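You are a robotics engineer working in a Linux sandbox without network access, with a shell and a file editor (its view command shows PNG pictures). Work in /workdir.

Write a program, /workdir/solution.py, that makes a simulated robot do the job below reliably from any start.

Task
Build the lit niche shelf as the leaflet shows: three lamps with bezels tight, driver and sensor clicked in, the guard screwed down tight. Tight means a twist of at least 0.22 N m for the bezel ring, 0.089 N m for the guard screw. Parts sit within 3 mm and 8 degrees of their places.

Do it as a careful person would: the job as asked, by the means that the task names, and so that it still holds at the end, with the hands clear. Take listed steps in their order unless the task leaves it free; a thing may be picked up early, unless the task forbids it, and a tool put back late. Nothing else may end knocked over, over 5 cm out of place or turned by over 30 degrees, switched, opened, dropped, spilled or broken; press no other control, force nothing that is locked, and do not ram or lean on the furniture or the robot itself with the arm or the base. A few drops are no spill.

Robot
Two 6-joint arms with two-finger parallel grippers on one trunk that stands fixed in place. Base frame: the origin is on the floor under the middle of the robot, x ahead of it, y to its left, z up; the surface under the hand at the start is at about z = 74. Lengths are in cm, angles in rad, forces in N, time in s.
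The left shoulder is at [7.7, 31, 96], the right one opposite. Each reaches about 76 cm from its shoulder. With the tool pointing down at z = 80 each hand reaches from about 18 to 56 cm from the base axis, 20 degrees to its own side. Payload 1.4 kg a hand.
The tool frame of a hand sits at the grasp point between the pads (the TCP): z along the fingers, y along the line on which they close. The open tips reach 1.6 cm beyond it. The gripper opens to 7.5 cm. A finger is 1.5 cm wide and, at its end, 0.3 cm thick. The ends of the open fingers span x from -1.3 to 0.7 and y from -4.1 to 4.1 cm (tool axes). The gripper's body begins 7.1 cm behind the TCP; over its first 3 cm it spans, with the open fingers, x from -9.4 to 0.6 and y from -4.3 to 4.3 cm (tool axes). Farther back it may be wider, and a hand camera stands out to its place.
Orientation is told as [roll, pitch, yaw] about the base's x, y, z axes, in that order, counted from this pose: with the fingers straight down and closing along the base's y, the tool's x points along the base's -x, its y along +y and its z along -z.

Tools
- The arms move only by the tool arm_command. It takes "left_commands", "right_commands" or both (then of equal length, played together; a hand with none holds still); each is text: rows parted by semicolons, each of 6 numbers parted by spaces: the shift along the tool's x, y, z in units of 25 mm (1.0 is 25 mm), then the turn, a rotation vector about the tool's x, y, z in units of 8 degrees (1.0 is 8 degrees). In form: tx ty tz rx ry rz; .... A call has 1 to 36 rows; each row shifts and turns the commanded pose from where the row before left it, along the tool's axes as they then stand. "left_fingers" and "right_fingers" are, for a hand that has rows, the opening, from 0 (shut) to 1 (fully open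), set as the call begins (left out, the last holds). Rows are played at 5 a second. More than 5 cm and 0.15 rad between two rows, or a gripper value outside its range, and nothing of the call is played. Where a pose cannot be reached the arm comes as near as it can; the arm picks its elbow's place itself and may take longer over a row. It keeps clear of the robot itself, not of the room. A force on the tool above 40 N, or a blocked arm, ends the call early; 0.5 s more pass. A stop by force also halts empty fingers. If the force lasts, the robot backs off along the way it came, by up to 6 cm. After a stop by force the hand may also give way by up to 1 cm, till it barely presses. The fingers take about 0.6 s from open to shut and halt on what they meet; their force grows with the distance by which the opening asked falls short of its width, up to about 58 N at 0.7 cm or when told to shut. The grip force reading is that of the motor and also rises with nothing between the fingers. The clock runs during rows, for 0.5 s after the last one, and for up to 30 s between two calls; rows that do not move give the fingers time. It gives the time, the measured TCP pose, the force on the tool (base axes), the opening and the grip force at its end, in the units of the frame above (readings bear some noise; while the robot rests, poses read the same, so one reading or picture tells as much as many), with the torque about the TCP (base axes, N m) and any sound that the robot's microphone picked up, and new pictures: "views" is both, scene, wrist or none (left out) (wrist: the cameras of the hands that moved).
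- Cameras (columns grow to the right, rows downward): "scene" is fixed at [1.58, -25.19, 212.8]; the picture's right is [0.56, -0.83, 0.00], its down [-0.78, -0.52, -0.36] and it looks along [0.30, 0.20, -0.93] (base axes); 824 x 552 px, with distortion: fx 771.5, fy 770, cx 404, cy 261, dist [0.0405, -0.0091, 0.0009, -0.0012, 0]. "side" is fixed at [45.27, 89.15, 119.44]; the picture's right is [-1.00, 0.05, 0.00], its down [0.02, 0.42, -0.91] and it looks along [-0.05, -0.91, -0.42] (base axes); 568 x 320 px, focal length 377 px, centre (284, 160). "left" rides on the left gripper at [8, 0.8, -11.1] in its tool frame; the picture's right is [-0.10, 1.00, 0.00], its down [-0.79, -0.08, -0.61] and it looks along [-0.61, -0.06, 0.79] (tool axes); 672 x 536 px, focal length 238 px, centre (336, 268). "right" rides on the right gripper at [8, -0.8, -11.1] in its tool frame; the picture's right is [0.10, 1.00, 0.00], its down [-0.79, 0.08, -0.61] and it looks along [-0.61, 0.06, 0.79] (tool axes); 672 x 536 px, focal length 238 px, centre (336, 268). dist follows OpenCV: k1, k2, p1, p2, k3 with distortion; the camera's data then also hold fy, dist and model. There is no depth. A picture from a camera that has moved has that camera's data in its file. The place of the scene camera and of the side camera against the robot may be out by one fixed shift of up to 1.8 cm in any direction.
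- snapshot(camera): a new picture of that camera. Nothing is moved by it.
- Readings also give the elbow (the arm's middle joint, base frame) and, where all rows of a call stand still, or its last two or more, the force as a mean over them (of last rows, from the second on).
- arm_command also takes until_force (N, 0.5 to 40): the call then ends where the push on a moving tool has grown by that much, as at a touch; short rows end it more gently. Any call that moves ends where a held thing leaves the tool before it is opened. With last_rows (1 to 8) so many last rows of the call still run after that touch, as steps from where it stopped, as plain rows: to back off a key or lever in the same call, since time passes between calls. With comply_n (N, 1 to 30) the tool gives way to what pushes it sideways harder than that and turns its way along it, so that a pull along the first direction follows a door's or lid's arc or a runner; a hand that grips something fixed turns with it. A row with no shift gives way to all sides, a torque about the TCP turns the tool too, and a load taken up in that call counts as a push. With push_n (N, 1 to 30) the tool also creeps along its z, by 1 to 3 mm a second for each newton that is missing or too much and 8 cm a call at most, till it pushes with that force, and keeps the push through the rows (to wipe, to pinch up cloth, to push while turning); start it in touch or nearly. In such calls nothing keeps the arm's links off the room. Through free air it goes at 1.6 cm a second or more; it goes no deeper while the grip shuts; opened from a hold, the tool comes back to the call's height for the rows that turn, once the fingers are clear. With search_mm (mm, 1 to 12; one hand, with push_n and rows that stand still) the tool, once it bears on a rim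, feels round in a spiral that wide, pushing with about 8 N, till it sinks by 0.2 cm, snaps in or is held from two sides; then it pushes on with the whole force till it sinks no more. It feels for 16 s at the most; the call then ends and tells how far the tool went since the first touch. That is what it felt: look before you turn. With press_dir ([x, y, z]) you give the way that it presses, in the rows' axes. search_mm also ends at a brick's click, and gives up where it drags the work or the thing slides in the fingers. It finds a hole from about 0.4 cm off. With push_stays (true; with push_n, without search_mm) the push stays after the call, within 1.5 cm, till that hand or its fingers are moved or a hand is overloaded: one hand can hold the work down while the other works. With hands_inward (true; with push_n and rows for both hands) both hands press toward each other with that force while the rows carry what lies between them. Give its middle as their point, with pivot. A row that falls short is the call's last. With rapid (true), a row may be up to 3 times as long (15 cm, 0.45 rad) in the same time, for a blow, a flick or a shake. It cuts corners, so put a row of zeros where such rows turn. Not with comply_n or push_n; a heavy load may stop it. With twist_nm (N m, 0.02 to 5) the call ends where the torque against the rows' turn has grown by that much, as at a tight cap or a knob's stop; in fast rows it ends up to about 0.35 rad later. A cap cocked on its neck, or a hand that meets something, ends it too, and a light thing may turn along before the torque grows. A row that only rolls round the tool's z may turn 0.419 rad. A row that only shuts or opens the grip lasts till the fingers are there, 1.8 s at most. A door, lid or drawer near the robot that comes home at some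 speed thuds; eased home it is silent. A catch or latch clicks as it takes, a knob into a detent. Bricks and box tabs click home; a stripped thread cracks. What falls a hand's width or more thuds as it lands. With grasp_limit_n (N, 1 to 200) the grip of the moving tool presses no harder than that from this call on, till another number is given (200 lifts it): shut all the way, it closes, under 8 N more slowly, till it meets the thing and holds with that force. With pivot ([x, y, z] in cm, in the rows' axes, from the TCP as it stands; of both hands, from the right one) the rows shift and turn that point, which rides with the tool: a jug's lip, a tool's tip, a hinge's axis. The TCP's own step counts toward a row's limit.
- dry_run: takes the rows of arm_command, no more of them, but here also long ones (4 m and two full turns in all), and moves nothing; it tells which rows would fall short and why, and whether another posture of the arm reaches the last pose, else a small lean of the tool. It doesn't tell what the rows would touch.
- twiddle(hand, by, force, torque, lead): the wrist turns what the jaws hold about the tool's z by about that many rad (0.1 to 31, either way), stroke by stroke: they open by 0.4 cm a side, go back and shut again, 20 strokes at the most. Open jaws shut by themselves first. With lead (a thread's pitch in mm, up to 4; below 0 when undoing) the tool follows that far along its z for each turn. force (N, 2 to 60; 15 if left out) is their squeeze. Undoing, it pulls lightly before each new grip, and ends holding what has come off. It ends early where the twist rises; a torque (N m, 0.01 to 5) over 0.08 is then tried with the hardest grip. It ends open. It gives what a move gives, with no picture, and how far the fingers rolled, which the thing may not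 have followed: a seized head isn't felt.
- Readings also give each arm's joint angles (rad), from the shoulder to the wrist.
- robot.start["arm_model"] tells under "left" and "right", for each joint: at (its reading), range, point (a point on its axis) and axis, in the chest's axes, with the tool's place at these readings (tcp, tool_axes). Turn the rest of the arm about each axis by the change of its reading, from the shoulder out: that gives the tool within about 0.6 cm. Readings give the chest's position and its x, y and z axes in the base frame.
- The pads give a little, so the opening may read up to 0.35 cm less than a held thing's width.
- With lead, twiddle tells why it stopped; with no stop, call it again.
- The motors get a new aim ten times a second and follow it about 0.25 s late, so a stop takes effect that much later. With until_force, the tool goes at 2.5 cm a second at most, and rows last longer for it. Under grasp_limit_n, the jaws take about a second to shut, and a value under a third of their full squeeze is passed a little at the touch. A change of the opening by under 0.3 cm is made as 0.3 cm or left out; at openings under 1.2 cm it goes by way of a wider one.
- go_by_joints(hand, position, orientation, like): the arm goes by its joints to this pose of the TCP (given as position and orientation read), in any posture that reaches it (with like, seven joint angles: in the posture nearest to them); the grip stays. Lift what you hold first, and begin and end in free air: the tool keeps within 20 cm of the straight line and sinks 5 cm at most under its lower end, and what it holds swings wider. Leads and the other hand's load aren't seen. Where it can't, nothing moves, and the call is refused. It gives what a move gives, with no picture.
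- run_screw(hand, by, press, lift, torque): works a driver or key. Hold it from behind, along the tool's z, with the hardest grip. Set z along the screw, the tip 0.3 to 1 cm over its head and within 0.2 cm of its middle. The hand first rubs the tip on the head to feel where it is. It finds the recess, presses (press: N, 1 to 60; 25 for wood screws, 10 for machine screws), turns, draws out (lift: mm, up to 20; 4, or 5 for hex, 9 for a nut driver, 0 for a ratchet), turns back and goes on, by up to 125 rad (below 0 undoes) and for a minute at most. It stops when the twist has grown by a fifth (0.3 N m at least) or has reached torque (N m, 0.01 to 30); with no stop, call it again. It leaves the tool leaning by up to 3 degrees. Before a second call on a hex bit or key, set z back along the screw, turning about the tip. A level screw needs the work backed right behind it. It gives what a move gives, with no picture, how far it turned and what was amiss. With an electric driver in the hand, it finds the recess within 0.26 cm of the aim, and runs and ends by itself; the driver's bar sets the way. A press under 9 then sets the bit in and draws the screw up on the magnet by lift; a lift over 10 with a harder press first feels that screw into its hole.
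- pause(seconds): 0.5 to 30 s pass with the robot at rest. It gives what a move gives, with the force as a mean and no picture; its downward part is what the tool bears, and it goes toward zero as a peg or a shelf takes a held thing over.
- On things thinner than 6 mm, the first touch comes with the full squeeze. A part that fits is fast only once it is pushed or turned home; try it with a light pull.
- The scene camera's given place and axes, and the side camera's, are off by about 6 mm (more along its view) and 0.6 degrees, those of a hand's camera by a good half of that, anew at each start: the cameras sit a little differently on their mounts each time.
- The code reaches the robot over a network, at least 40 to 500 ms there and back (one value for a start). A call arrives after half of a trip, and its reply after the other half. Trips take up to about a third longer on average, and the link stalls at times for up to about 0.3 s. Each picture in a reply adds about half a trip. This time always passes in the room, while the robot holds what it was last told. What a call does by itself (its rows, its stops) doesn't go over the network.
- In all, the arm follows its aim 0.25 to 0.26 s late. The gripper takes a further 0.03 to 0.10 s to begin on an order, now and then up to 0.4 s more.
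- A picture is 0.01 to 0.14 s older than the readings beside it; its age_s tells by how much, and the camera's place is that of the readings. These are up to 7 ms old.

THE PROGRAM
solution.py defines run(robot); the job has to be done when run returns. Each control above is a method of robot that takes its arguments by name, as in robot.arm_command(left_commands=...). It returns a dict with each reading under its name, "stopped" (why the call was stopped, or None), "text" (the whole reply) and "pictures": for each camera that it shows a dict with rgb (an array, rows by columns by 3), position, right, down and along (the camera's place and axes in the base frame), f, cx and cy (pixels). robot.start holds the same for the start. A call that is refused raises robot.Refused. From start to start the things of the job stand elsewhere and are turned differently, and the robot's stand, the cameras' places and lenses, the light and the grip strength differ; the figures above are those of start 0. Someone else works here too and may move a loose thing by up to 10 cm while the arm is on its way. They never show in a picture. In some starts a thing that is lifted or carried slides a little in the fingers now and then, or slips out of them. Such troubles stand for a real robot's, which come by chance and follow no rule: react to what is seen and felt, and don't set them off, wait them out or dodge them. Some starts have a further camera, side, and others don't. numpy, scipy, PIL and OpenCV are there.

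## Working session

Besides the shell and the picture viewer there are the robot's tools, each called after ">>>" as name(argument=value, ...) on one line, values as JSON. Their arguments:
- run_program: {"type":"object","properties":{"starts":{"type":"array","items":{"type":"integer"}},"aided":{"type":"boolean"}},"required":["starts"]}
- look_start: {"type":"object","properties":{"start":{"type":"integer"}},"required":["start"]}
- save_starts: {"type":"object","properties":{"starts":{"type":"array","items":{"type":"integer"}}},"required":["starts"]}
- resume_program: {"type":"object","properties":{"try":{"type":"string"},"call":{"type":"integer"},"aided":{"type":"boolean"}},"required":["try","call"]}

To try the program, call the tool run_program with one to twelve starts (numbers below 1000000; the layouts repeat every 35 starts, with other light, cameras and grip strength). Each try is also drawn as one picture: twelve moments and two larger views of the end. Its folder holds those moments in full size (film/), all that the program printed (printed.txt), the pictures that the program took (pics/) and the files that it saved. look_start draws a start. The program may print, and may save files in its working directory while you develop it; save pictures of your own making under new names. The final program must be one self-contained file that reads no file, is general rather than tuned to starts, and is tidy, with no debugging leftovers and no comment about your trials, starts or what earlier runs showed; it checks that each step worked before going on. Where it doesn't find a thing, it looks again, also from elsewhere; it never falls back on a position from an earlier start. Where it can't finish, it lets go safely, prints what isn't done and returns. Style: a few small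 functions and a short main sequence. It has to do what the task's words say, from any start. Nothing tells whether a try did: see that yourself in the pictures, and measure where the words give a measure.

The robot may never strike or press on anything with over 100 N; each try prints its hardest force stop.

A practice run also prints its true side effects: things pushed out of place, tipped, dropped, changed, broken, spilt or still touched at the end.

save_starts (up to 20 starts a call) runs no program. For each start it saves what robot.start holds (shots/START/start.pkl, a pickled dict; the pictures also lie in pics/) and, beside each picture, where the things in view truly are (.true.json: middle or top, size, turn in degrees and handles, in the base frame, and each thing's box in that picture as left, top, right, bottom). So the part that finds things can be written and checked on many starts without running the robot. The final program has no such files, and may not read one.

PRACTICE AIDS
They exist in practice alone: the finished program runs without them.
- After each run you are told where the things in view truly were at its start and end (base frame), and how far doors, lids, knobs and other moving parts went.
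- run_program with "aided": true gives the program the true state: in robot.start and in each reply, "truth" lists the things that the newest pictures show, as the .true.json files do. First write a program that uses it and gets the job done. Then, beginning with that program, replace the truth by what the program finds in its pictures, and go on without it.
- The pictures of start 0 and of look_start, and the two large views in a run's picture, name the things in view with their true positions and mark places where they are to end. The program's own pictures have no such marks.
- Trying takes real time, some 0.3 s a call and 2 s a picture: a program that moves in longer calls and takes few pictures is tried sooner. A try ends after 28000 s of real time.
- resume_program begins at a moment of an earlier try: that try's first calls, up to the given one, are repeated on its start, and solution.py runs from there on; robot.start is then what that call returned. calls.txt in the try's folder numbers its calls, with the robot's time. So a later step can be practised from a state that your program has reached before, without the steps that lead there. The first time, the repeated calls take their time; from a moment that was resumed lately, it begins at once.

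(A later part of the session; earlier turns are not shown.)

View /workdir/v/a.png

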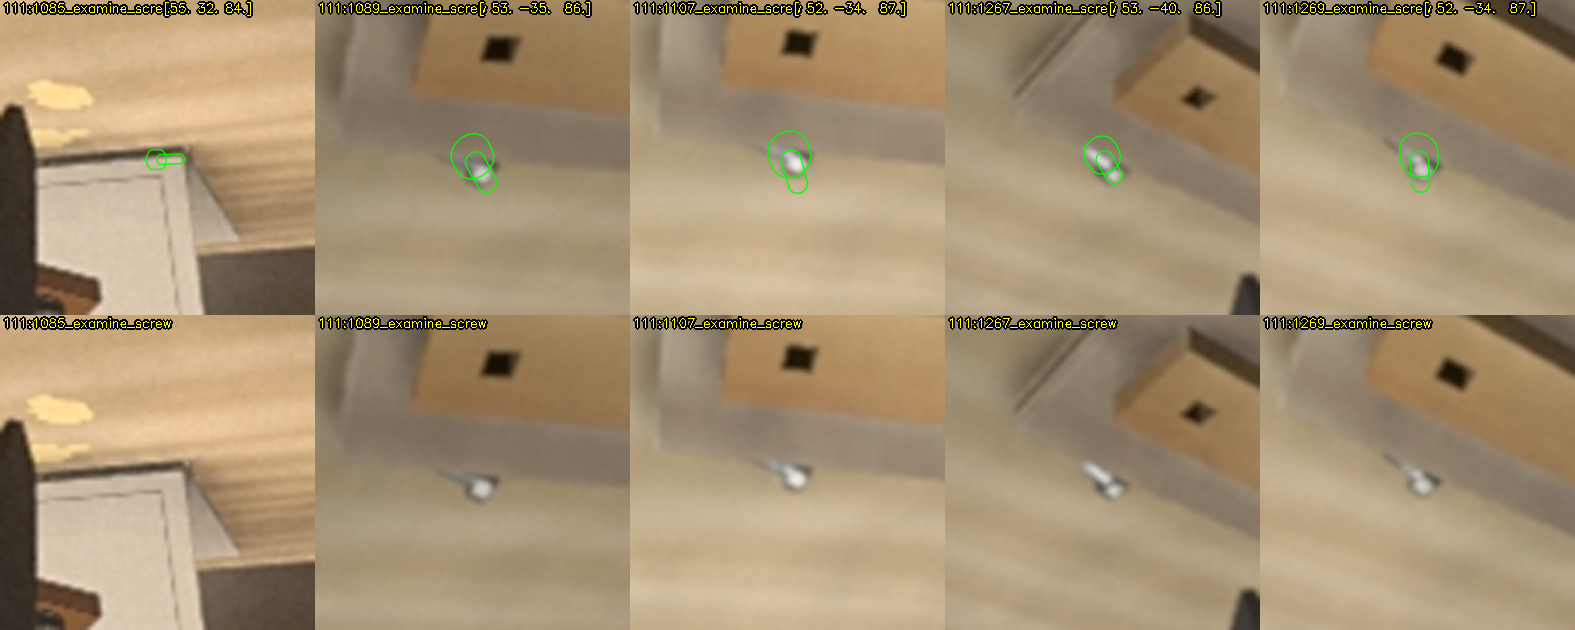

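```bash
cd /workdir && wc -l src/* && cat ed.py && cat src/j_main.py
```

```text
   192 src/a_geom.py
   182 src/b_vision.py
   232 src/c_models.py
   265 src/d_arm.py
   150 src/e_scene.py
   209 src/f_rig.py
   289 src/g_parts.py
   154 src/h_plan.py
   597 src/i_skills.py
   229 src/j_main.py
  2499 total
def sub(p,a,b):
    p='/workdir/'+(p if '.' in p else 'src/'+p+'.py');s=open(p).read();assert s.count(a)==1,(p,a,s.count(a));open(p,'w').write(s.replace(a,b))
def cut(p,a,b,new):
    "replace from the start of text a up to (not including) text b; b=None: to the end"
    p='/workdir/'+(p if '.' in p else 'src/'+p+'.py');s=open(p).read();assert s.count(a)==1,(p,a,s.count(a));i=s.index(a);j=len(s) if b is None else s.index(b,i+1)
    open(p,'w').write(s[:i]+new+s[j:])


# ---------------------------------------------------------------- the job

TRIES = 12


def clear_hand(rig, arm):
    """Bring a hand into free air, and put down what it still holds."""
    if arm.load and not arm.holds:
        lost = Part(arm.load.kind, arm.pose @ arm.load.pose)
        rig.strays.insert(0, Part(lost.kind, lost.kind.resting(turn(yaw_of(lost.pose) * Z), np.r_[lost.middle[:2], rig.surface(lost.middle)])))
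        arm.load, arm.weight = None, 0.0
    if arm.load and arm.load.kind is SHELF:
        arm.straight(raised(arm.pose, SHELF_TOP - 0.5 - (arm.pose @ arm.load.pose)[2, 3]), step=0.5, rest=2)
        let_go(rig, arm)
    if not arm.load:
        arm.open(min(arm.width + 1.5, OPEN))
    with suppress(Stopped):
        arm.straight(arm.within_reach(raised(arm.pose, 4)), step=1.0)
    arm.jump(arm.aloft(arm.pose))
    if arm.load:
        put(rig, arm)


def recover(rig):
    """After trouble: have both hands empty and parked, and see whether the shelf has moved."""
    for _ in range(3):
        with suppress(*MISHAPS):
            for arm in rig.arms:
                if not arm.parked:
                    clear_hand(rig, arm)
            return rig.refind_shelf()
        trace("TROUBLE in recovery", Trouble(LAST[0]))
    if any(arm.holds for arm in rig.arms):
        raise Trouble("a part could not be put down")


def shelf_goal(rig):
    """Where both arms reach all of the shelf: near the table's edge, between the trays."""
    middle = (rig.trays[0][1, 3] + rig.trays[1][1, 3]) / 2
    edge = carry(rig.edge, middle * Y)[0]
    yaw = -PI / 2 if edge < 26 and abs(wrap(yaw_of(rig.shelf) + PI / 2)) < 0.8 else PI / 2
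    return move(max(min(edge + 9, 38), edge + 7.3, 32), middle, SHELF_TOP) @ turn(yaw * Z)


def make_room(rig, goal):
    """Set aside the parts that lie where the shelf is to go."""
    room, shelf = Part(SHELF, goal), Part(SHELF, rig.shelf)

    def in_the_way(part):
        return room.distance(part.middle) < max(part.kind.radius + 0.8, 3.2) and shelf.distance(part.middle) > 0

    false = []
    for _ in range(20):
        rig.survey()
        guesses = [guess for guess in rig.likely() + [part for part in rig.loose if part.kind is SCREW][2:]
                   if in_the_way(guess) and not any(guess.kind is other.kind and same(guess, other, False) for other in false)]
        if not guesses:
            return
        for guess in guesses:
            score, part = examine(rig, guess)
            if score > 0 and in_the_way(part):
                rig.bare &= room.distance(GRID) > 3
                fetch(rig, part, None)
                break
            false.append(guess)
    raise Trouble("there is no room for the shelf")


def move_shelf(rig):
    goal, shelf = shelf_goal(rig), Part(SHELF, rig.shelf)
    trace("goal", goal[:3, 3], yaw_of(goal), "from", shelf.pose[:3, 3], yaw_of(shelf.pose))
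    make_room(rig, goal)
    arm, grasp, _, _ = plan(rig, shelf, goal)
    pick(rig, arm, shelf, grasp)
    path = np.array([between(shelf.pose, goal, t) for t in np.linspace(0, 1, 25)])
    underside = shifted(move(), span(15, 1), span(8.5, 0.85))[:, :3, 3]
    lift = Ground(rig, shelf).under(carry_all(path, underside)).max() - TABLE + 1.5
    arm.send([arm.aim_at(raised(path[0], z) @ inv(arm.load.pose)) for z in np.linspace(0, lift, 6)], rest=1)
    lift += np.clip(raised(path[0], lift)[2, 3] - carry(arm.pose @ arm.load.pose, underside)[:, 2].min(), 0, 2.5)  # the arm sags
    trace("lifted", lift, arm.width, arm.reply[arm.side + "_contact_force"], (arm.pose @ arm.load.pose - path[0])[:3, 3])
    check_hold(arm)
    arm.send([arm.aim_at(raised(T, lift) @ inv(arm.load.pose)) for T in np.r_[path[[0, 0]], path]])
    check_hold(arm)
    arm.lower(raised(goal, -0.5) @ inv(arm.load.pose), lift)
    rig.put_shelf(let_go(rig, arm).pose, 1.0, 0.05)
    rig.study_shelf()


def sits(rig, kind, seat, over):
    """Whether a part sits in its seat, or this far over it."""
    arm, place = vantage(rig, kind, carry(rig.shelf, seat[:3, 3] + over * Z))
    arm.travel(place, width=OPEN)
    rig.sight_shelf(arm, arm.look(), Part(kind, rig.shelf @ seat))
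    with suppress(Trouble):
        check_seat(rig, arm, kind, seat, over)
        return True
    return False


def already_in(rig, part, seat):
    """The seat, turned as the part is, if the part that was just examined sits in it; else None."""
    kind = part.kind
    seat = min(likes(kind, seat), key=lambda T: norm(step_of(inv(rig.shelf @ T) @ part.pose)[3:]))
    away = norm((rig.shelf @ raised(seat, kind.short) - part.pose)[:3, 3] * [1, 1, kind is not SCREW])
    return seat if away < (1.2 if kind is SCREW else 0.7) and sits(rig, kind, seat, kind.short) else None


def fetch(rig, part, seat):
    """Gives the arm that holds the part ready for its seat, or None if the part could only be brought to a better place."""
    if open_corner(rig, part):
        return None
    if part.kind is SCREW and not part.lies and rig.surface(part.middle) < SHELF_TOP and rig.missed(part) % 3 < 2:
        if gap(rig.trays[1] @ move(*SCREW_BLOCK), (1.5, 3.2), part.middle) > 0:
            with suppress(Unreachable):
                return rake(rig, part, topple=True)     # from above, one can't tell which of its ends is up
    try:
        arm, grasp, stage, risk = plan(rig, part, seat)
    except Unreachable:
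        return rake(rig, part)
    remote, small = norm(part.middle[:2] - arm.shoulder), part.kind is SCREW
    if (remote > 60 and risk > 6 + 3 * small) or (remote > 64.5 and small):
        with suppress(Unreachable):
            return rake(rig, part)
    return arm if pick(rig, arm, part, grasp) and stage is None else put(rig, arm, stage)


def install(rig, arm, seat):
    """Put the load into a seat; gives the seat, turned as the part is."""
    kind, seat = arm.load.kind, bring(rig, arm, seat)
    (insert_screw if kind is SCREW else insert)(rig, arm, seat)
    let_go(rig, arm)
    check_seat(rig, arm, kind, raised(seat, -kind.short), kind.short)
    rig.strays.pop(0)
    return raised(seat, -kind.short)


def still_seated(rig, part):
    """Look whether a part that isn't fast has stayed in its seat. If not, it counts as loose again."""
    if sits(rig, part.kind, part.pose, part.kind.short):
        return True
    rig.fitted.remove(part)
    rig.strays.insert(0, Part(part.kind, rig.shelf @ part.pose))
    return False


def seat_part(rig, kind, seat):
    """Find a part and bring it to its seat, if need be by way of the table."""
    beneath = [part for part in rig.fitted if part.distance(seat[:3, 3]) < 2 and not part.fast and rig.wanted(SCREW) == 2][-1:]
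    fallen = [part for part in rig.strays if part.kind is kind is SCREW and part.distance(carry(rig.shelf, seat[:3, 3])) < 1.2]
    if fallen:
        rig.strays = [part for part in rig.strays if part not in fallen]
        if sits(rig, kind, seat, kind.short):
            return rig.fitted.append(Part(kind, seat))
        sweep_tab(rig, seat)
    for _ in range(14):
        part = find(rig, kind)
        pose = already_in(rig, part, seat)
        if pose is None and rig.troubles and beneath:   # the trouble may have upset the part beneath
            if kind is not SCREW and part.distance(carry(rig.shelf, seat[:3, 3])) < 2:
                fetch(rig, part, None)
                continue
            if not still_seated(rig, beneath.pop()):
                return
        if pose is None and (arm := fetch(rig, part, rig.shelf @ seat)):
            pose = install(rig, arm, seat)
        if pose is not None:
            return rig.fitted.append(Part(kind, pose))
    raise Trouble(f"the {kind.name} can't be taken the right way up")


def fasten(rig, part):
    """Screw or click a seated part home."""
    if rig.troubles and part.turned < 5 and not still_seated(rig, part):
        return
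    {BEZEL: tighten_bezel, SCREW: tighten_screw}.get(part.kind, click_in)(rig, part)
    part.fast = True


def steps_left(rig):
    """What remains to be done, in the leaflet's order, each with its name. Both screws go in before they are tightened."""
    steps, last = [], []
    for kind in PARTS:
        for seat in kind.seats:
            part = rig.seated(kind, seat)
            if part is None:
                steps.append((f"seating a {kind.name}", seat_part, kind, seat))
            if kind.short and not (part and part.fast):
                (last if kind is SCREW else steps).append((f"fastening a {kind.name}", fasten, part))
    return steps + last


def persist(rig, step, *arguments):
    """Do a step, trying again after trouble."""
    for rig.troubles in range(TRIES):
        try:
            return step(rig, *arguments)
        except MISHAPS as trouble:
            trace("TROUBLE", trouble)
            last = trouble
            recover(rig)
            if rig.late:
                break
    raise Trouble(last)


def build(rig):
    persist(rig, Rig.calibrate)
    persist(rig, move_shelf)
    for _ in range(2 * len(steps_left(rig))):
        for _, step, *arguments in steps_left(rig)[:1]:
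            persist(rig, step, *arguments)


def run(robot):
    rig = Rig(robot)
    trace("rig", rig)
    try:
        build(rig)
    except MISHAPS as trouble:
        print("Stopped:", trouble)
    for arm in rig.arms:
        with suppress(*MISHAPS):
            if arm.load:
                clear_hand(rig, arm)
            arm.park()
    if steps_left(rig):
        print("Not done:", ", ".join(name for name, *_ in steps_left(rig)))
```

```bash
cd /workdir && cat src/f_rig.py
```

```text
# ---------------------------------------------------------------- both arms and what is known of the table

PATIENCE = 5400     # s on the robot's clock, after which nothing is tried again


class Rig:
    """The arms, the shelf and the parts. A Kalman filter over the arms' errors and the shelf's place
    ties the arms and the cameras together."""

    def __init__(self, robot):
        self.robot = robot
        self.arms = [Arm(robot, side) for side in SIDES]
        self.state = np.r_[USUAL_ERRORS, USUAL_ERRORS, 0, 0, 0]
        self.doubt = block_diag(*[arm.first_doubt() for arm in self.arms], np.eye(3))
        self.scene_shift = np.zeros(3)
        self.fitted = []        # parts on the shelf, with their poses in its frame
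        self.loose = []         # what the scene camera takes for parts, the likeliest first
        self.strays = []        # parts that were let go somewhere and should be looked for there first
        self.misses = []        # poses of the tool at which a grasp has failed
        self.blanks = []        # guesses of the scene camera at which a close look has shown nothing
        self.corners = []       # places beside which a tray has been pushed away
        self.troubles = 0       # how often the present step has gone wrong
        self.edge = self.trays = self.clutter = self.bare = None

    @property
    def shelf(self):
        return move(*self.state[-3:-1], SHELF_TOP) @ turn(self.state[-1] * Z)

    @property
    def late(self):
        return max(arm.reply["time_s"] for arm in self.arms) > PATIENCE

    def put_shelf(self, T, shift, angle):
        self.state[-3:] = *T[:2, 3], yaw_of(T)
        self.doubt[-3:], self.doubt[:, -3:] = 0, 0
        self.doubt[-3:, -3:] = np.diag([shift, shift, angle]) ** 2

    def set_state(self, state):
        self.state = state
        for arm, errors in zip(self.arms, state[:-3].reshape(2, -1)):
            arm.set_errors(errors)

    def learn(self, arm, seen, vagueness):
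        """Take in that this arm's camera sees the shelf at the pose `seen`."""
        relative, before = inv(arm.pose) @ seen, self.state
        noise = (vagueness * np.diag([0.08, 0.08, 0.08, 0.004, 0.004, 0.002])) ** 2
        self.doubt += np.diag(([0.001] * 6 + [0.04] * 3 + [0] * 2) * 2 + [0.1, 0.1, 0.005]) ** 2

        def miss(state):
            self.set_state(state)
            return step_of(relative @ inv(self.shelf) @ arm.pose)

        state = before
        for _ in range(2):
            r = miss(state)
            H = np.array([(r - miss(state + 1e-5 * e)) / 1e-5 for e in np.eye(len(state))]).T
            gain = self.doubt @ H.T @ np.linalg.inv(H @ self.doubt @ H.T + noise)
            state = before + gain @ (r + H @ (state - before))
        self.doubt = self.doubt - gain @ H @ self.doubt
        trace("learn", arm.side, miss(before) * [10, 10, 10, 57, 57, 57], miss(state) * [10, 10, 10, 57, 57, 57])
        self.set_state(state)

    def shelf_edges(self, eye):
        """The edges of the shelf and of the parts on it, as far as they are in sight."""
        edges = SHELF_EDGES
        for part in self.fitted:
            if part.kind is not SCREW:
                edges = unhidden(edges, eye, part.pose, part.kind.half, part.kind.radius + 0.15)
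                edges = np.r_[edges, placed(part.pose, part.kind.edges(carry(inv(part.pose), eye)))]
        return edges

    def find_shelf(self, view, reach, angle):
        """The shelf as this picture shows it, searched within this many cm and rad of where it was."""
        step = max(0.12, reach / 14)
        poses = np.concatenate([shifted(self.shelf @ turn(a * Z), span(reach, step), span(reach, step))
                                for a in span(angle, 0.03)])
        scores = edge_scores(view, self.shelf_edges(carry(inv(self.shelf), view.eye))[::3], poses, 1.5 + reach / 3)
        spread = [reach / 3] * 3 + [angle / 3] * 3
        fits = [Fit(view, self.shelf_edges, self.shelf, spread, (8, 6, 4, 3, 2, 2) if reach > 1.5 else (4, 3, 2), poses[k])
                for k in np.argsort(-scores)[:1 + 5 * (reach > 1.5)]]
        return max(fits, key=lambda fit: fit.score)

    def shelf_fits(self, view):
        """Fits of the shelf from ever wider searches, each with the share and the number of edge points it should have.

        The last is for a camera that may look some degrees beside where it is thought to.
        """
        if self.trays:
            yield self.find_shelf(view, 1.2, 0.03), 0.45, 35
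            yield self.find_shelf(view, 3, 0.12), 0.55, 60
        swings = np.array([view.pose @ turn(a * X + b * Y) @ inv(view.pose) for a in span(0.22, 0.016) for b in span(0.22, 0.016)])
        poses = np.concatenate([swings @ self.shelf @ turn(a * Z) for a in span(0.12, 0.04)])
        best = poses[np.argsort(-edge_scores(view, SHELF_EDGES[::3], poses, 2.5))[:6]]
        fits = [Fit(view, self.shelf_edges, T, [1.5] * 3 + [0.06] * 3, (8, 6, 4, 3, 2, 2)) for T in best]
        yield max(fits, key=lambda fit: fit.score), 0.62, 120

    def sight_shelf(self, arm, view, covered=None):
        """Learn from this picture of the arm's camera; gives the shelf's pose as that picture shows it."""
        view, covered = copy(view), Part(arm.load.kind, arm.pose @ arm.load.pose) if arm.load else covered
        if covered:
            view.free = view.free.copy()
            view.hide(carry(covered.pose, covered.kind.outline()), 4)
        for fit, share, count in self.shelf_fits(view):
            trace("shelf", {35: 1.2, 60: 3}.get(count, 9), fit.count, round(fit.share, 2))
            if fit.share > share and fit.count > count:
                relative = inv(arm.pose) @ fit.pose
                if norm((fit.pose - self.shelf)[:2, 3]) > 0.7 and self.trays:
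                    self.put_shelf(fit.pose, 0.5, 0.03)
                self.learn(arm, fit.pose, max(1, 140 / fit.count))
                return arm.pose @ relative
        raise Trouble("the shelf is not where it was")

    def nearest(self, point):
        return min(self.arms, key=lambda arm: norm(point[:2] - arm.shoulder))

    def use(self, arm):
        """Have the other arm stand aside."""
        for other in self.arms:
            if other is not arm:
                other.park()
        return arm

    def scene(self):
        self.use(None)
        view = View(self.robot.snapshot(camera="scene")["pictures"]["scene"])
        view.pose[:3, 3] += self.scene_shift
        for arm in self.arms:
            for points in arm.outline():
                view.hide(points)
        return Scene(view)

    def study_shelf(self, swings=(0.0, -0.7, 0.7)):
        for arm in self.arms:
            for swing in swings:
                self.use(arm).travel(arm.viewpoint(self.shelf[:3, 3], swing * arm.sign, 8), width=OPEN)
                self.sight_shelf(arm, arm.look())

    def calibrate(self):
        """Find the shelf and the table, and learn the arms' and the cameras' errors."""
        for arm in self.arms:
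            arm.calibrate_camera(self.robot.start["pictures"][arm.side])
        scene = self.scene()
        seen, edge = scene.shelf(self.shelf_edges), scene.table_edge()
        self.put_shelf(seen, 1.5, 0.015)
        self.study_shelf()
        self.scene_shift = (self.shelf - seen)[:3, 3]
        self.edge, *self.trays = [move(*self.scene_shift) @ T for T in [edge] + scene.trays(edge, seen)]

    def refind_shelf(self):
        seen = self.scene().shelf(self.shelf_edges, self.shelf)
        if norm(step_of(inv(self.shelf) @ seen) * [1, 1, 0, 0, 0, 15]) > 1.2:
            self.put_shelf(seen, 1.0, 0.02)
            self.study_shelf()

    def wanted(self, kind):
        return len(kind.seats) - sum(part.kind is kind for part in self.fitted)

    def seated(self, kind, seat):
        return next((part for part in self.fitted if part.kind is kind and part.distance(seat[:3, 3]) == 0), None)

    def missed(self, part):
        """How often the hands have failed where this part lies."""
        return sum(part.distance(T[:3, 3]) < 1.5 for T in self.misses)

    def on_shelf(self):
        return [Part(SHELF, self.shelf)] + [Part(part.kind, self.shelf @ part.pose) for part in self.fitted]

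    def surface(self, point):
        """The height of what lies under a point: shelf, tray or table."""
        if gap(self.shelf, SHELF.half, point) == 0:
            return SHELF_TOP
        return TRAY_TOP if any(gap(T, TRAY, point) < 0.3 for T in self.trays) else TABLE

    def sweep(self):
        """The table as the hands' cameras show it from above."""
        for arm in self.arms:
            for x, y in ((10, 18), (32, 18), (32, 42), (10, 42)):
                self.use(arm).travel(arm.viewpoint(carry(self.edge, [x, y * arm.sign, 0]), 0, 14), width=OPEN)
                yield Scene(arm.look())

    def survey(self, closely=False):
        """See where the loose parts may be and what else stands on the table."""
        scene, found = self.scene(), []
        shelf, *fitted = self.on_shelf()
        where = (carry(inv(self.edge), level(TABLE))[..., 0] > 0.5) & (FROM_SHOULDER < 77)
        for part in fitted:
            where &= part.distance(GRID) > 0.8
        for each in self.sweep() if closely else [scene]:
            for kind in filter(self.wanted, PARTS):
                spots = each.spots(kind, self.wanted(kind) + (12 if kind is SCREW else 2), where)
                if kind.leans and kind is not BEZEL and not closely:    # one that leans may show as just a pale blob
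                    blob = [(PALE, 0, 0.7 * kind.radius), (SHADED, kind.radius + 1.2, kind.radius + 1.8)]
                    spots += [(score / 8, T) for score, T in each.spots(kind, 10, where, blob) if score > 0.45]
                for score, T in spots:
                    height = 0.5 if kind is SCREW else kind.height
                    T[:3, 3] = on_level(each.view, T[:3, 3], self.surface(T[:3, 3]) + height)
                    surface = self.surface(T[:3, 3])
                    found.append((score / (3 if surface == SHELF_TOP else 1.5 if surface > TABLE and kind is SCREW else 1), Part(kind, T)))
        self.loose = []
        for _, part in sorted(found, key=lambda each: -each[0]):
            if all(other.kind is not part.kind or other.distance(part.middle) > 0.5 for other in self.loose):
                self.loose.append(part)
        self.clutter = scene.clutter() * where * (shelf.distance(GRID) > 2.5)
        self.bare = where & (likeness(scene.tones, SHADED) > 0.3) & scene.free

    def likely(self):
        return [part for kind in PARTS for part in [p for p in self.loose if p.kind is kind][:self.wanted(kind)]]
```

```bash
cd /workdir && cat src/i_skills.py | sed -n 1,330p
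```

```text
# ---------------------------------------------------------------- finding, taking and putting down

def side_by_side(arm, T, width, apart=7.0):
    """Pictures from left and right of a pose of the tool. As the hand doesn't turn, they tell heights well."""
    for side in (-apart / 2, apart / 2):
        arm.travel(arm.within_reach(move(*side * T[:3, 1] * [1, 1, 0]) @ T, 0.2, calm=True), width=width)
        yield arm.look()


def examine_screw(rig, arm, guess, place):
    """A screw near this guess as two pictures show it, with its score."""
    sights, point = [], guess.middle
    for view in side_by_side(arm, place, OPEN, 4 if rig.surface(point) == SHELF_TOP else 7):
        sights.append((view.eye, spot_screw(rig, view, np.r_[point[:2], rig.surface(point)], 1.4 if sights else 3.0)))
        score, T = max(sights[-1][1], key=lambda match: match[0])
        trace("picture", "examine", arm, view, Part(SCREW, T))
        point = Part(SCREW, T).middle
        if score < 0.3:
            return score, Part(SCREW, T)
    scores = np.mean([[score for score, _ in matches] for _, matches in sights], 0)
    part = Part(SCREW, None)
    for eye, matches in sights:
        part.pose = matches[np.argmax(scores)][1]
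        agreed = settle(rig, part, eye)
    return scores.max() - 0.25 * (not agreed), part


def examine_part(rig, arm, guess, place):
    """A part near this guess as one picture shows it, with its score."""
    arm.travel(place, width=OPEN)
    kind, view, foot = guess.kind, arm.look(), np.r_[guess.middle[:2], rig.surface(guess.middle)]
    fit = search_part(view, kind, kind.resting(move(), foot) if kind is SENSOR or guess.upset else guess.pose)
    score, part = fit.share - 0.2 * (kind is DIFFUSER and not plain_face(view, fit.pose)), Part(kind, fit.pose)
    if kind is MODULE and score < 0.71:
        score, part.pose = max((score, part.pose), spot_upset_module(view, foot), key=lambda each: each[0])
    if kind is SENSOR:
        match, T = spot_sensor(view, foot)
        if match > (0.72 if score < 0.66 else 0.9):
            score, part.pose = match, T
        settle(rig, part, view.eye)
    trace("picture", "examine", arm, view, part)
    return score, part


def vantage(rig, kind, point, swing=0.0):
    """An arm and a pose from which its camera sees a point well; for a screw on the shelf, from straight above."""
    if kind is SCREW and rig.surface(point) == SHELF_TOP:
        places, ground = np.array([hand_at([*point[:2], SHELF_TOP + 6.2], yaw, -0.57) for yaw in span(PI, PI / 12)]), Ground(rig)
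        cost = np.array([costs(arm, ground, places, OPEN) for arm in rig.arms])
        if np.isfinite(cost.min()):
            return rig.use(rig.arms[np.argmin(cost.min(1))]), places[np.argmin(cost.min(0))]
    arm = rig.use(rig.nearest(point))
    return arm, arm.viewpoint(point, swing)


def examine(rig, guess):
    """Have a close look at a place where a part may be; gives by how much its score is enough, and the part."""
    kind = guess.kind
    arm, place = vantage(rig, kind, guess.middle, (0, 0.5, -0.5)[rig.troubles % 3])
    score, part = (examine_screw if kind is SCREW else examine_part)(rig, arm, guess, place)
    trace("examine", kind.name, arm.side, guess.middle, round(score, 2), part.middle - guess.middle, "tilt", np.degrees(tilt_of(part.pose)).round())
    done = any(other.kind is kind and norm(other.middle - part.middle) < max(1.5, kind.radius + 0.5) for other in rig.on_shelf())
    others = [other for other in rig.likely() + rig.on_shelf() if other.kind not in (SCREW, SHELF)]
    on_other = kind is SCREW and any(other.distance(part.middle) < 0.2 for other in others)
    return score - (0.4 if kind is SCREW else 0.71) - (done or on_other), part


def find(rig, kind):
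    """A loose part of a kind, seen from close by. The first guesses have the more credit, those missed before the less."""
    def shunned(part):
        in_the_way = kind is not SCREW and any(other.distance(part.middle) == 0 for other in on_shelf)
        return -1 if in_the_way else rig.missed(part)

    def blank(guess):
        return guess in rig.loose and any(other.kind is kind and same(guess, other, False) for other in rig.blanks)

    seen, on_shelf = [], [part for part in rig.strays[:4] if rig.surface(part.middle) == SHELF_TOP]
    for closely in (False, True)[:2 - rig.late]:
        rig.survey(closely)
        guesses = [part for part in rig.strays[:4] + rig.loose if part.kind is kind]
        for rank, guess in enumerate(sorted(guesses, key=lambda part: (shunned(part) // 3, blank(part)))):
            score, part = examine(rig, guess)
            rig.blanks += [guess] * int(score < -0.12 and guess in rig.loose)
            seen.append((score - 0.1 * (rank > 3 or closely) - 0.05 * (max(shunned(part), 0) // 2), part))
            if seen[-1][0] > 0:
                break
        score, part = max(seen, key=lambda each: each[0], default=(-1, None))
        if score > -0.1:
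            rig.strays = [other for other in rig.strays if other.distance(part.middle) > 5]
            return part
    raise Trouble(f"no loose {kind.name} is in sight")


def follow(rig, arm, part, view, reach):
    """Correct the pose of a part by this picture."""
    trace("picture", "high" if reach > 1 else "hover", arm, view, part)
    part.pose = rig.sight_shelf(arm, view) if part.kind is SHELF else track(rig, view, part, reach)
    if part.kind.lying:
        settle(rig, part, view.eye)


def approach(rig, arm, part, grasp):
    """Bring the open fingers just over a part, looking at it on the way."""
    kind, part.sightings = part.kind, []
    high = raised(part.pose @ grasp, part.depth + 4 + 7 * kind.lying * max(-(part.pose @ grasp)[2, 0], 0) / 1.4)
    if kind.lying:
        for view in side_by_side(arm, high, opening(kind)):
            follow(rig, arm, part, view, 1.4)
        arm.travel(raised(part.pose @ grasp, 3))
    else:
        arm.travel(arm.within_reach(high), width=opening(kind))
        follow(rig, arm, part, arm.look(), 1.4)
    arm.rehearse(raised(part.pose @ grasp, part.depth + 0.7), within=0.1, tries=2)
    if kind is not SHELF and not kind.lying:
        follow(rig, arm, part, arm.look(), 0.6)


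def touch_down(arm, part, grasp):
    """Lower the open fingers on what a screw lies on. That height tells where on the line of sight the screw is."""
    sight = part.pose[:3, 3] - np.mean([eye for eye, _ in part.sightings], 0)
    for _ in range(5):
        arm.lower(raised(part.pose @ grasp, -0.65), 1.5)
        rise = carry(arm.pose, hand_points(arm.width))[:, 2].min() - carry(part.pose, SCREW.outline())[:, 2].min()
        shift = sight * rise / sight[2]
        part.pose = move(*shift) @ part.pose
        trace("touch", 10 * shift, 10 * (arm.pose - part.pose @ grasp)[:3, 3])
        miss = (arm.pose - part.pose @ grasp)[:2, 3]
        if norm(miss) < 0.22 and rise > -0.35:
            return
        arm.bias[:2] -= 0.7 * np.clip(miss + shift[:2], -0.4, 0.4)
        if abs(part.middle[2] - TABLE - 2) > 3:
            break
    raise Trouble("the fingers met something beside the guard screw")


def reach_down(arm, part, grasp):
    """Lower the open fingers round a part that stands free."""
    goal = part.pose @ grasp
    miss = arm.lower(goal, part.depth + 0.7)
    trace("lowered", miss * [10, 10, 10, 57, 57, 57])
    if miss[2] > 0.2:
        arm.send([arm.aim_at(raised(goal, -min(miss[2], 0.5)))], rest=1)
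    if (arm.pose - goal)[2, 3] > 0.5:
        raise Trouble(f"the fingers met something beside the {part.kind.name}")


def pick(rig, arm, part, grasp):
    """Take a part; gives whether it sits in the fingers as planned."""
    kind, grazing = part.kind, part.kind is SCREW and part.pose[2, 2] < 0.9
    rig.misses.append(part.pose @ grasp)
    rig.strays = [part] * (kind is not SHELF) + rig.strays
    approach(rig, rig.use(arm), part, grasp)
    (touch_down if grazing else reach_down)(arm, part, grasp)
    held = move(*carry(inv(arm.pose), (part.pose @ grasp)[:3, 3]) * [1, 0, 1]) @ inv(grasp)
    arm.shut(45 if kind in (SCREW, SHELF) else 30)
    trace("shut", arm.width, arm.squeeze)
    firm = abs(arm.width - kind.width) < 0.2 + 0.02 * kind.width
    if not firm and not (kind is SCREW and arm.width > 0.25):
        raise Trouble(f"the fingers did not get the {kind.name}")
    arm.load, arm.weight, arm.origin = Part(kind, held), kind.weight, arm.pose
    rig.strays = [other for other in rig.strays if other is not part]
    rig.misses.pop()
    on_head = kind is SCREW and not grazing and part.pose[2, 3] < rig.surface(part.middle) + 1.15
    return firm and not on_head


def check_hold(arm):
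    if not arm.holds:
        raise Trouble(f"the {arm.load.kind.name} slipped out of the fingers")


def let_go(rig, arm):
    """Open the fingers and go up; gives the part where it should now be."""
    part = Part(arm.load.kind, arm.pose @ arm.load.pose)
    arm.load, arm.weight = None, 0.0
    rig.strays.insert(0, part)
    arm.press(0)
    arm.open(opening(part.kind))
    arm.straight(arm.within_reach(raised(arm.pose, part.depth + 2.5)), step=1.0)
    return part


def put(rig, arm, T=None):
    """Put the load down in this pose, or else at a free place nearby, if need be tilted as it is held or where it lay."""
    kind = arm.load.kind
    if T is None:
        ground, held = Ground(rig), arm.pose @ arm.load.pose
        points = ground.free_places(kind, held[:3, 3])
        proper = [T for point in points for T in rests(kind, point)]
        anyhow = [kind.resting(turn(a * Z) @ move(*-held[:3, 3]) @ held, point) for point in points for a in span(PI, PI / 6)]
        cost = costs(arm, ground, np.reshape(proper + anyhow, (-1, 4, 4)) @ inv(arm.load.pose), opening(kind))
        cost += pin_costs(kind, lowest(kind, proper + anyhow))
        cost[len(proper):] += 10
        T = (proper + anyhow + [raised(arm.origin @ arm.load.pose, 0.3)])[np.argmin(np.r_[cost, 25])]
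    arm.straight(arm.within_reach(raised(arm.pose, 2)), step=1.0)
    arm.travel(raised(T @ inv(arm.load.pose), 3))
    check_hold(arm)
    arm.lower(raised(T @ inv(arm.load.pose), -0.4), 1.0)
    let_go(rig, arm)


def shove(rig, ground, height, ways):
    """Push something of this height with the shut fingertips; gives how far they went.

    Each of the `ways` to choose from has a cost, the point on the ground where the fingers meet the thing, and a shift.
    """
    turns = np.array([hand_at(0 * Z, yaw, tilt) @ turn(roll * Z) for yaw in np.arange(24) * PI / 12
                      for tilt in (0, 0.3, 0.6, 0.8, 0.95, 1.07) for roll in np.arange(-3, 4) * PI / 6])
    tips, options = carry_all(turns, fingertips()), []
    bottom = tips[..., 2].min(1)
    for cost, point, shift in ways:
        way, starts = shift / norm(shift), turns.copy()
        weights = np.exp(tips @ way / 0.1) * (tips[..., 2] < bottom[:, None] + 0.8 * max(height, 0.2))
        leading = (tips * weights[..., None]).sum(1) / weights.sum(1)[:, None]
        starts[:, :3, 3] = point - 0.8 * way - np.c_[leading[:, :2], bottom]
        for arm in rig.arms:
            total = cost + sum(costs(arm, ground, T, 0, 0.6) for T in (starts, move(*shift + 0.5 * Z) @ starts)) / 3
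            options.append((total.min(), arm, starts[np.argmin(total)], shift + 0.8 * way))
    total, arm, start, shift = min(options, key=lambda option: option[0], default=(np.inf,) * 4)
    if np.isinf(total):
        raise Unreachable("no hand reaches far enough")
    trace("shove", arm.side, start[:3, 3], shift, total.round(1), "tilt", np.degrees(PI - tilt_of(start)).round(), "lean", np.degrees(np.arcsin(start[2, 1])).round())
    rig.use(arm).travel(arm.within_reach(raised(start, height + 2), 0.05), width=0, grasp_limit_n=12)
    arm.rehearse(raised(start, height + 0.5), within=0.2, tries=1)
    arm.lower(raised(start, -0.6), height + 1.1)
    trace("shove down", 10 * (arm.pose - raised(start, -0.6))[:3, 3])
    way, short, beyond = shift / norm(shift), 0, 0
    for _ in range(4):      # the soft arm falls short by more, the heavier the thing is
        beyond = min(beyond + short, 4.5)
        arm.straight(move(*shift + beyond * way) @ raised(start, -0.6 - 0.12 * beyond), step=0.5, rest=1)
        short = norm(shift) - (arm.pose - start)[:3, 3] @ way
        trace("shove end", round(beyond, 1), 10 * (arm.pose - move(*shift) @ start)[:3, 3], arm.reply[arm.side + "_contact_force"])
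        if short < 0.8:
            break
    arm.straight(arm.within_reach(raised(arm.pose, 3), 0.05))
    return shift - (short + 0.8) * way


def rake(rig, part, topple=False):
    """Push a part that the hands can't take well toward a better place, or push it high up so that it falls over."""
    kind, ground, ways = part.kind, Ground(rig, part), []
    outline = carry(part.pose, kind.outline())
    foot = np.r_[part.middle[:2], rig.surface(part.middle)]

    def badness(shift):
        remote = abs(norm(abs((foot + shift)[:2]) - [6, 30]) - 38)
        return max(remote, 12) + 2 * max(0, kind.radius + 2.5 - sample(ground.room, cells(foot + shift)))

    for way in arc(0 * Z, 1, Z, 24)[:, :3]:
        behind = foot + way * ((outline - foot) @ way).min()
        for length in [2.5] if topple else [2, 4, 6]:
            swept = outline + np.arange(0.5, length + 0.6, 0.5)[:, None, None] * way
            uphill = (ground.under(swept).max(1) > max(foot[2] + 0.4, ground.under(outline).max())).any()
            gain = badness(0 * way) - badness(length * way)
            if (gain > 0.7 or topple) and not uphill and carry(inv(rig.edge), swept)[..., 0].min() > 2:
                ways.append((length - 3 * gain, behind + 1.5 * topple * Z, length * way))
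    rig.misses.append(part.pose)
    top = max(outline[:, 2].max() - foot[2] - topple, 0.3)
    try:
        shift = shove(rig, ground, top, ways)
    except Unreachable:  # with no finger behind it, it may yet come along with a finger on its top
        shift = shove(rig, ground, 0.2, [(cost, foot + top * Z + 0.8 * shift / norm(shift), shift) for cost, _, shift in ways])
    rig.strays[:0] = [Part(kind, move(*share * shift) @ part.pose) for share in (0.8, 0.2)]


def open_corner(rig, part):
    """If a screw lies in the corner between the table and a tray, push that tray aside; gives whether it did."""
    if part.kind is not SCREW or any(part.distance(point) < 3.5 for point in rig.corners):
        return False
    for n, tray in enumerate(rig.trays):
        at = carry(inv(tray), part.middle)
        if at[2] < 0.1 and gap(tray, TRAY, part.middle) < 1.5:
            axis = np.argmax(abs(at[:2]) - TRAY)
            out, along = np.sign(at[axis]) * np.eye(3)[axis], np.eye(3)[1 - axis]
            ways = [(abs(x) / 5, carry(tray, (TRAY[axis] + 0.4) * out + x * along - 0.8 * Z), -2.6 * tray[:3, :3] @ out)
                    for x in span(10, 1) if 3 < abs(x - at[1 - axis]) < 7]
            rig.corners.append(part.middle)
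            with suppress(Unreachable):
                rig.trays[n] = move(*0.8 * shove(rig, Ground(rig, part), 0.9, ways)) @ tray
                rig.strays.insert(0, part)
                return True
    return False


def sweep_tab(rig, seat):
    """Brush a screw that has fallen over beside its hole off the guard's tab, toward the lamps."""
    point = carry(rig.shelf, POCKET + [0.94, 0, 0] * (seat[:3, 3] - POCKET) + [0, 1.2, 0.9])
    shift = shove(rig, Ground(rig), 0.5, [(0, point, -4.4 * rig.shelf[:3, 1])])
    rig.strays.insert(0, Part(SCREW, move(*point + shift)))


# ---------------------------------------------------------------- fitting

def sight(rig, arm, seat):
    """Look at the load and the shelf; gives the pose of the tool at which the load would be in its seat."""
    view = arm.look()
    check_hold(arm)
    trace("picture", "sight", arm, view, Part(arm.load.kind, arm.pose @ arm.load.pose))
    arm.load.pose = track_load(view, arm.pose, arm.load)
    return rig.sight_shelf(arm, view) @ seat @ inv(arm.load.pose)


def off_seat(arm, goal):
    """How far the load is over its seat, its shift beside it, and how far it leans."""
    here, there = arm.pose @ arm.load.pose, goal @ arm.load.pose
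    trace("off seat", (here - there)[:3, 3] * 10, step_of(inv(there) @ here)[3:] * 57)
    return (here - there)[2, 3], (here - there)[:3, 3] * [1, 1, 0], norm(step_of(inv(there) @ here)[3:5])


def wiggle(arm, goal, radius, twist):
    """Slide the load round in a spiral while it bears on the rim; a diffuser lightly, as it is apt to tip."""
    part, t = raised(goal, 0.45 * (arm.load.kind is DIFFUSER)) @ arm.load.pose, np.arange(1, 25) / 24
    path = [move(*radius * min(k + 0.3, 1) * np.array([np.cos(6 * PI * k), np.sin(6 * PI * k), 0]))
            @ part @ turn(twist * np.sin(10 * PI * k) * Z) @ inv(arm.load.pose) for k in t]
    arm.send([arm.aim_at(T) for T in path + [goal]], rest=1)


def bring(rig, arm, seat):
    """Carry the load over a seat; gives the seat, turned as is best for the hand and as high as the load stays at first."""
    kind = arm.load.kind
    seats = likes(kind, raised(seat, kind.short))
    seat = seats[np.argmin(fitting_costs(rig, arm, Ground(rig), rig.shelf @ seats @ inv(arm.load.pose), kind))]
    arm.straight(arm.within_reach(raised(arm.pose, 2)), step=1.0)
    arm.travel(raised(rig.shelf @ seat @ inv(arm.load.pose), kind.entry - kind.short + 1.5))
    return seat


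NUDGES = 0.13 * np.array([[0, 0], [0, 0], [1, 0], [-1, 0], [0, 1], [0, -1]])
```

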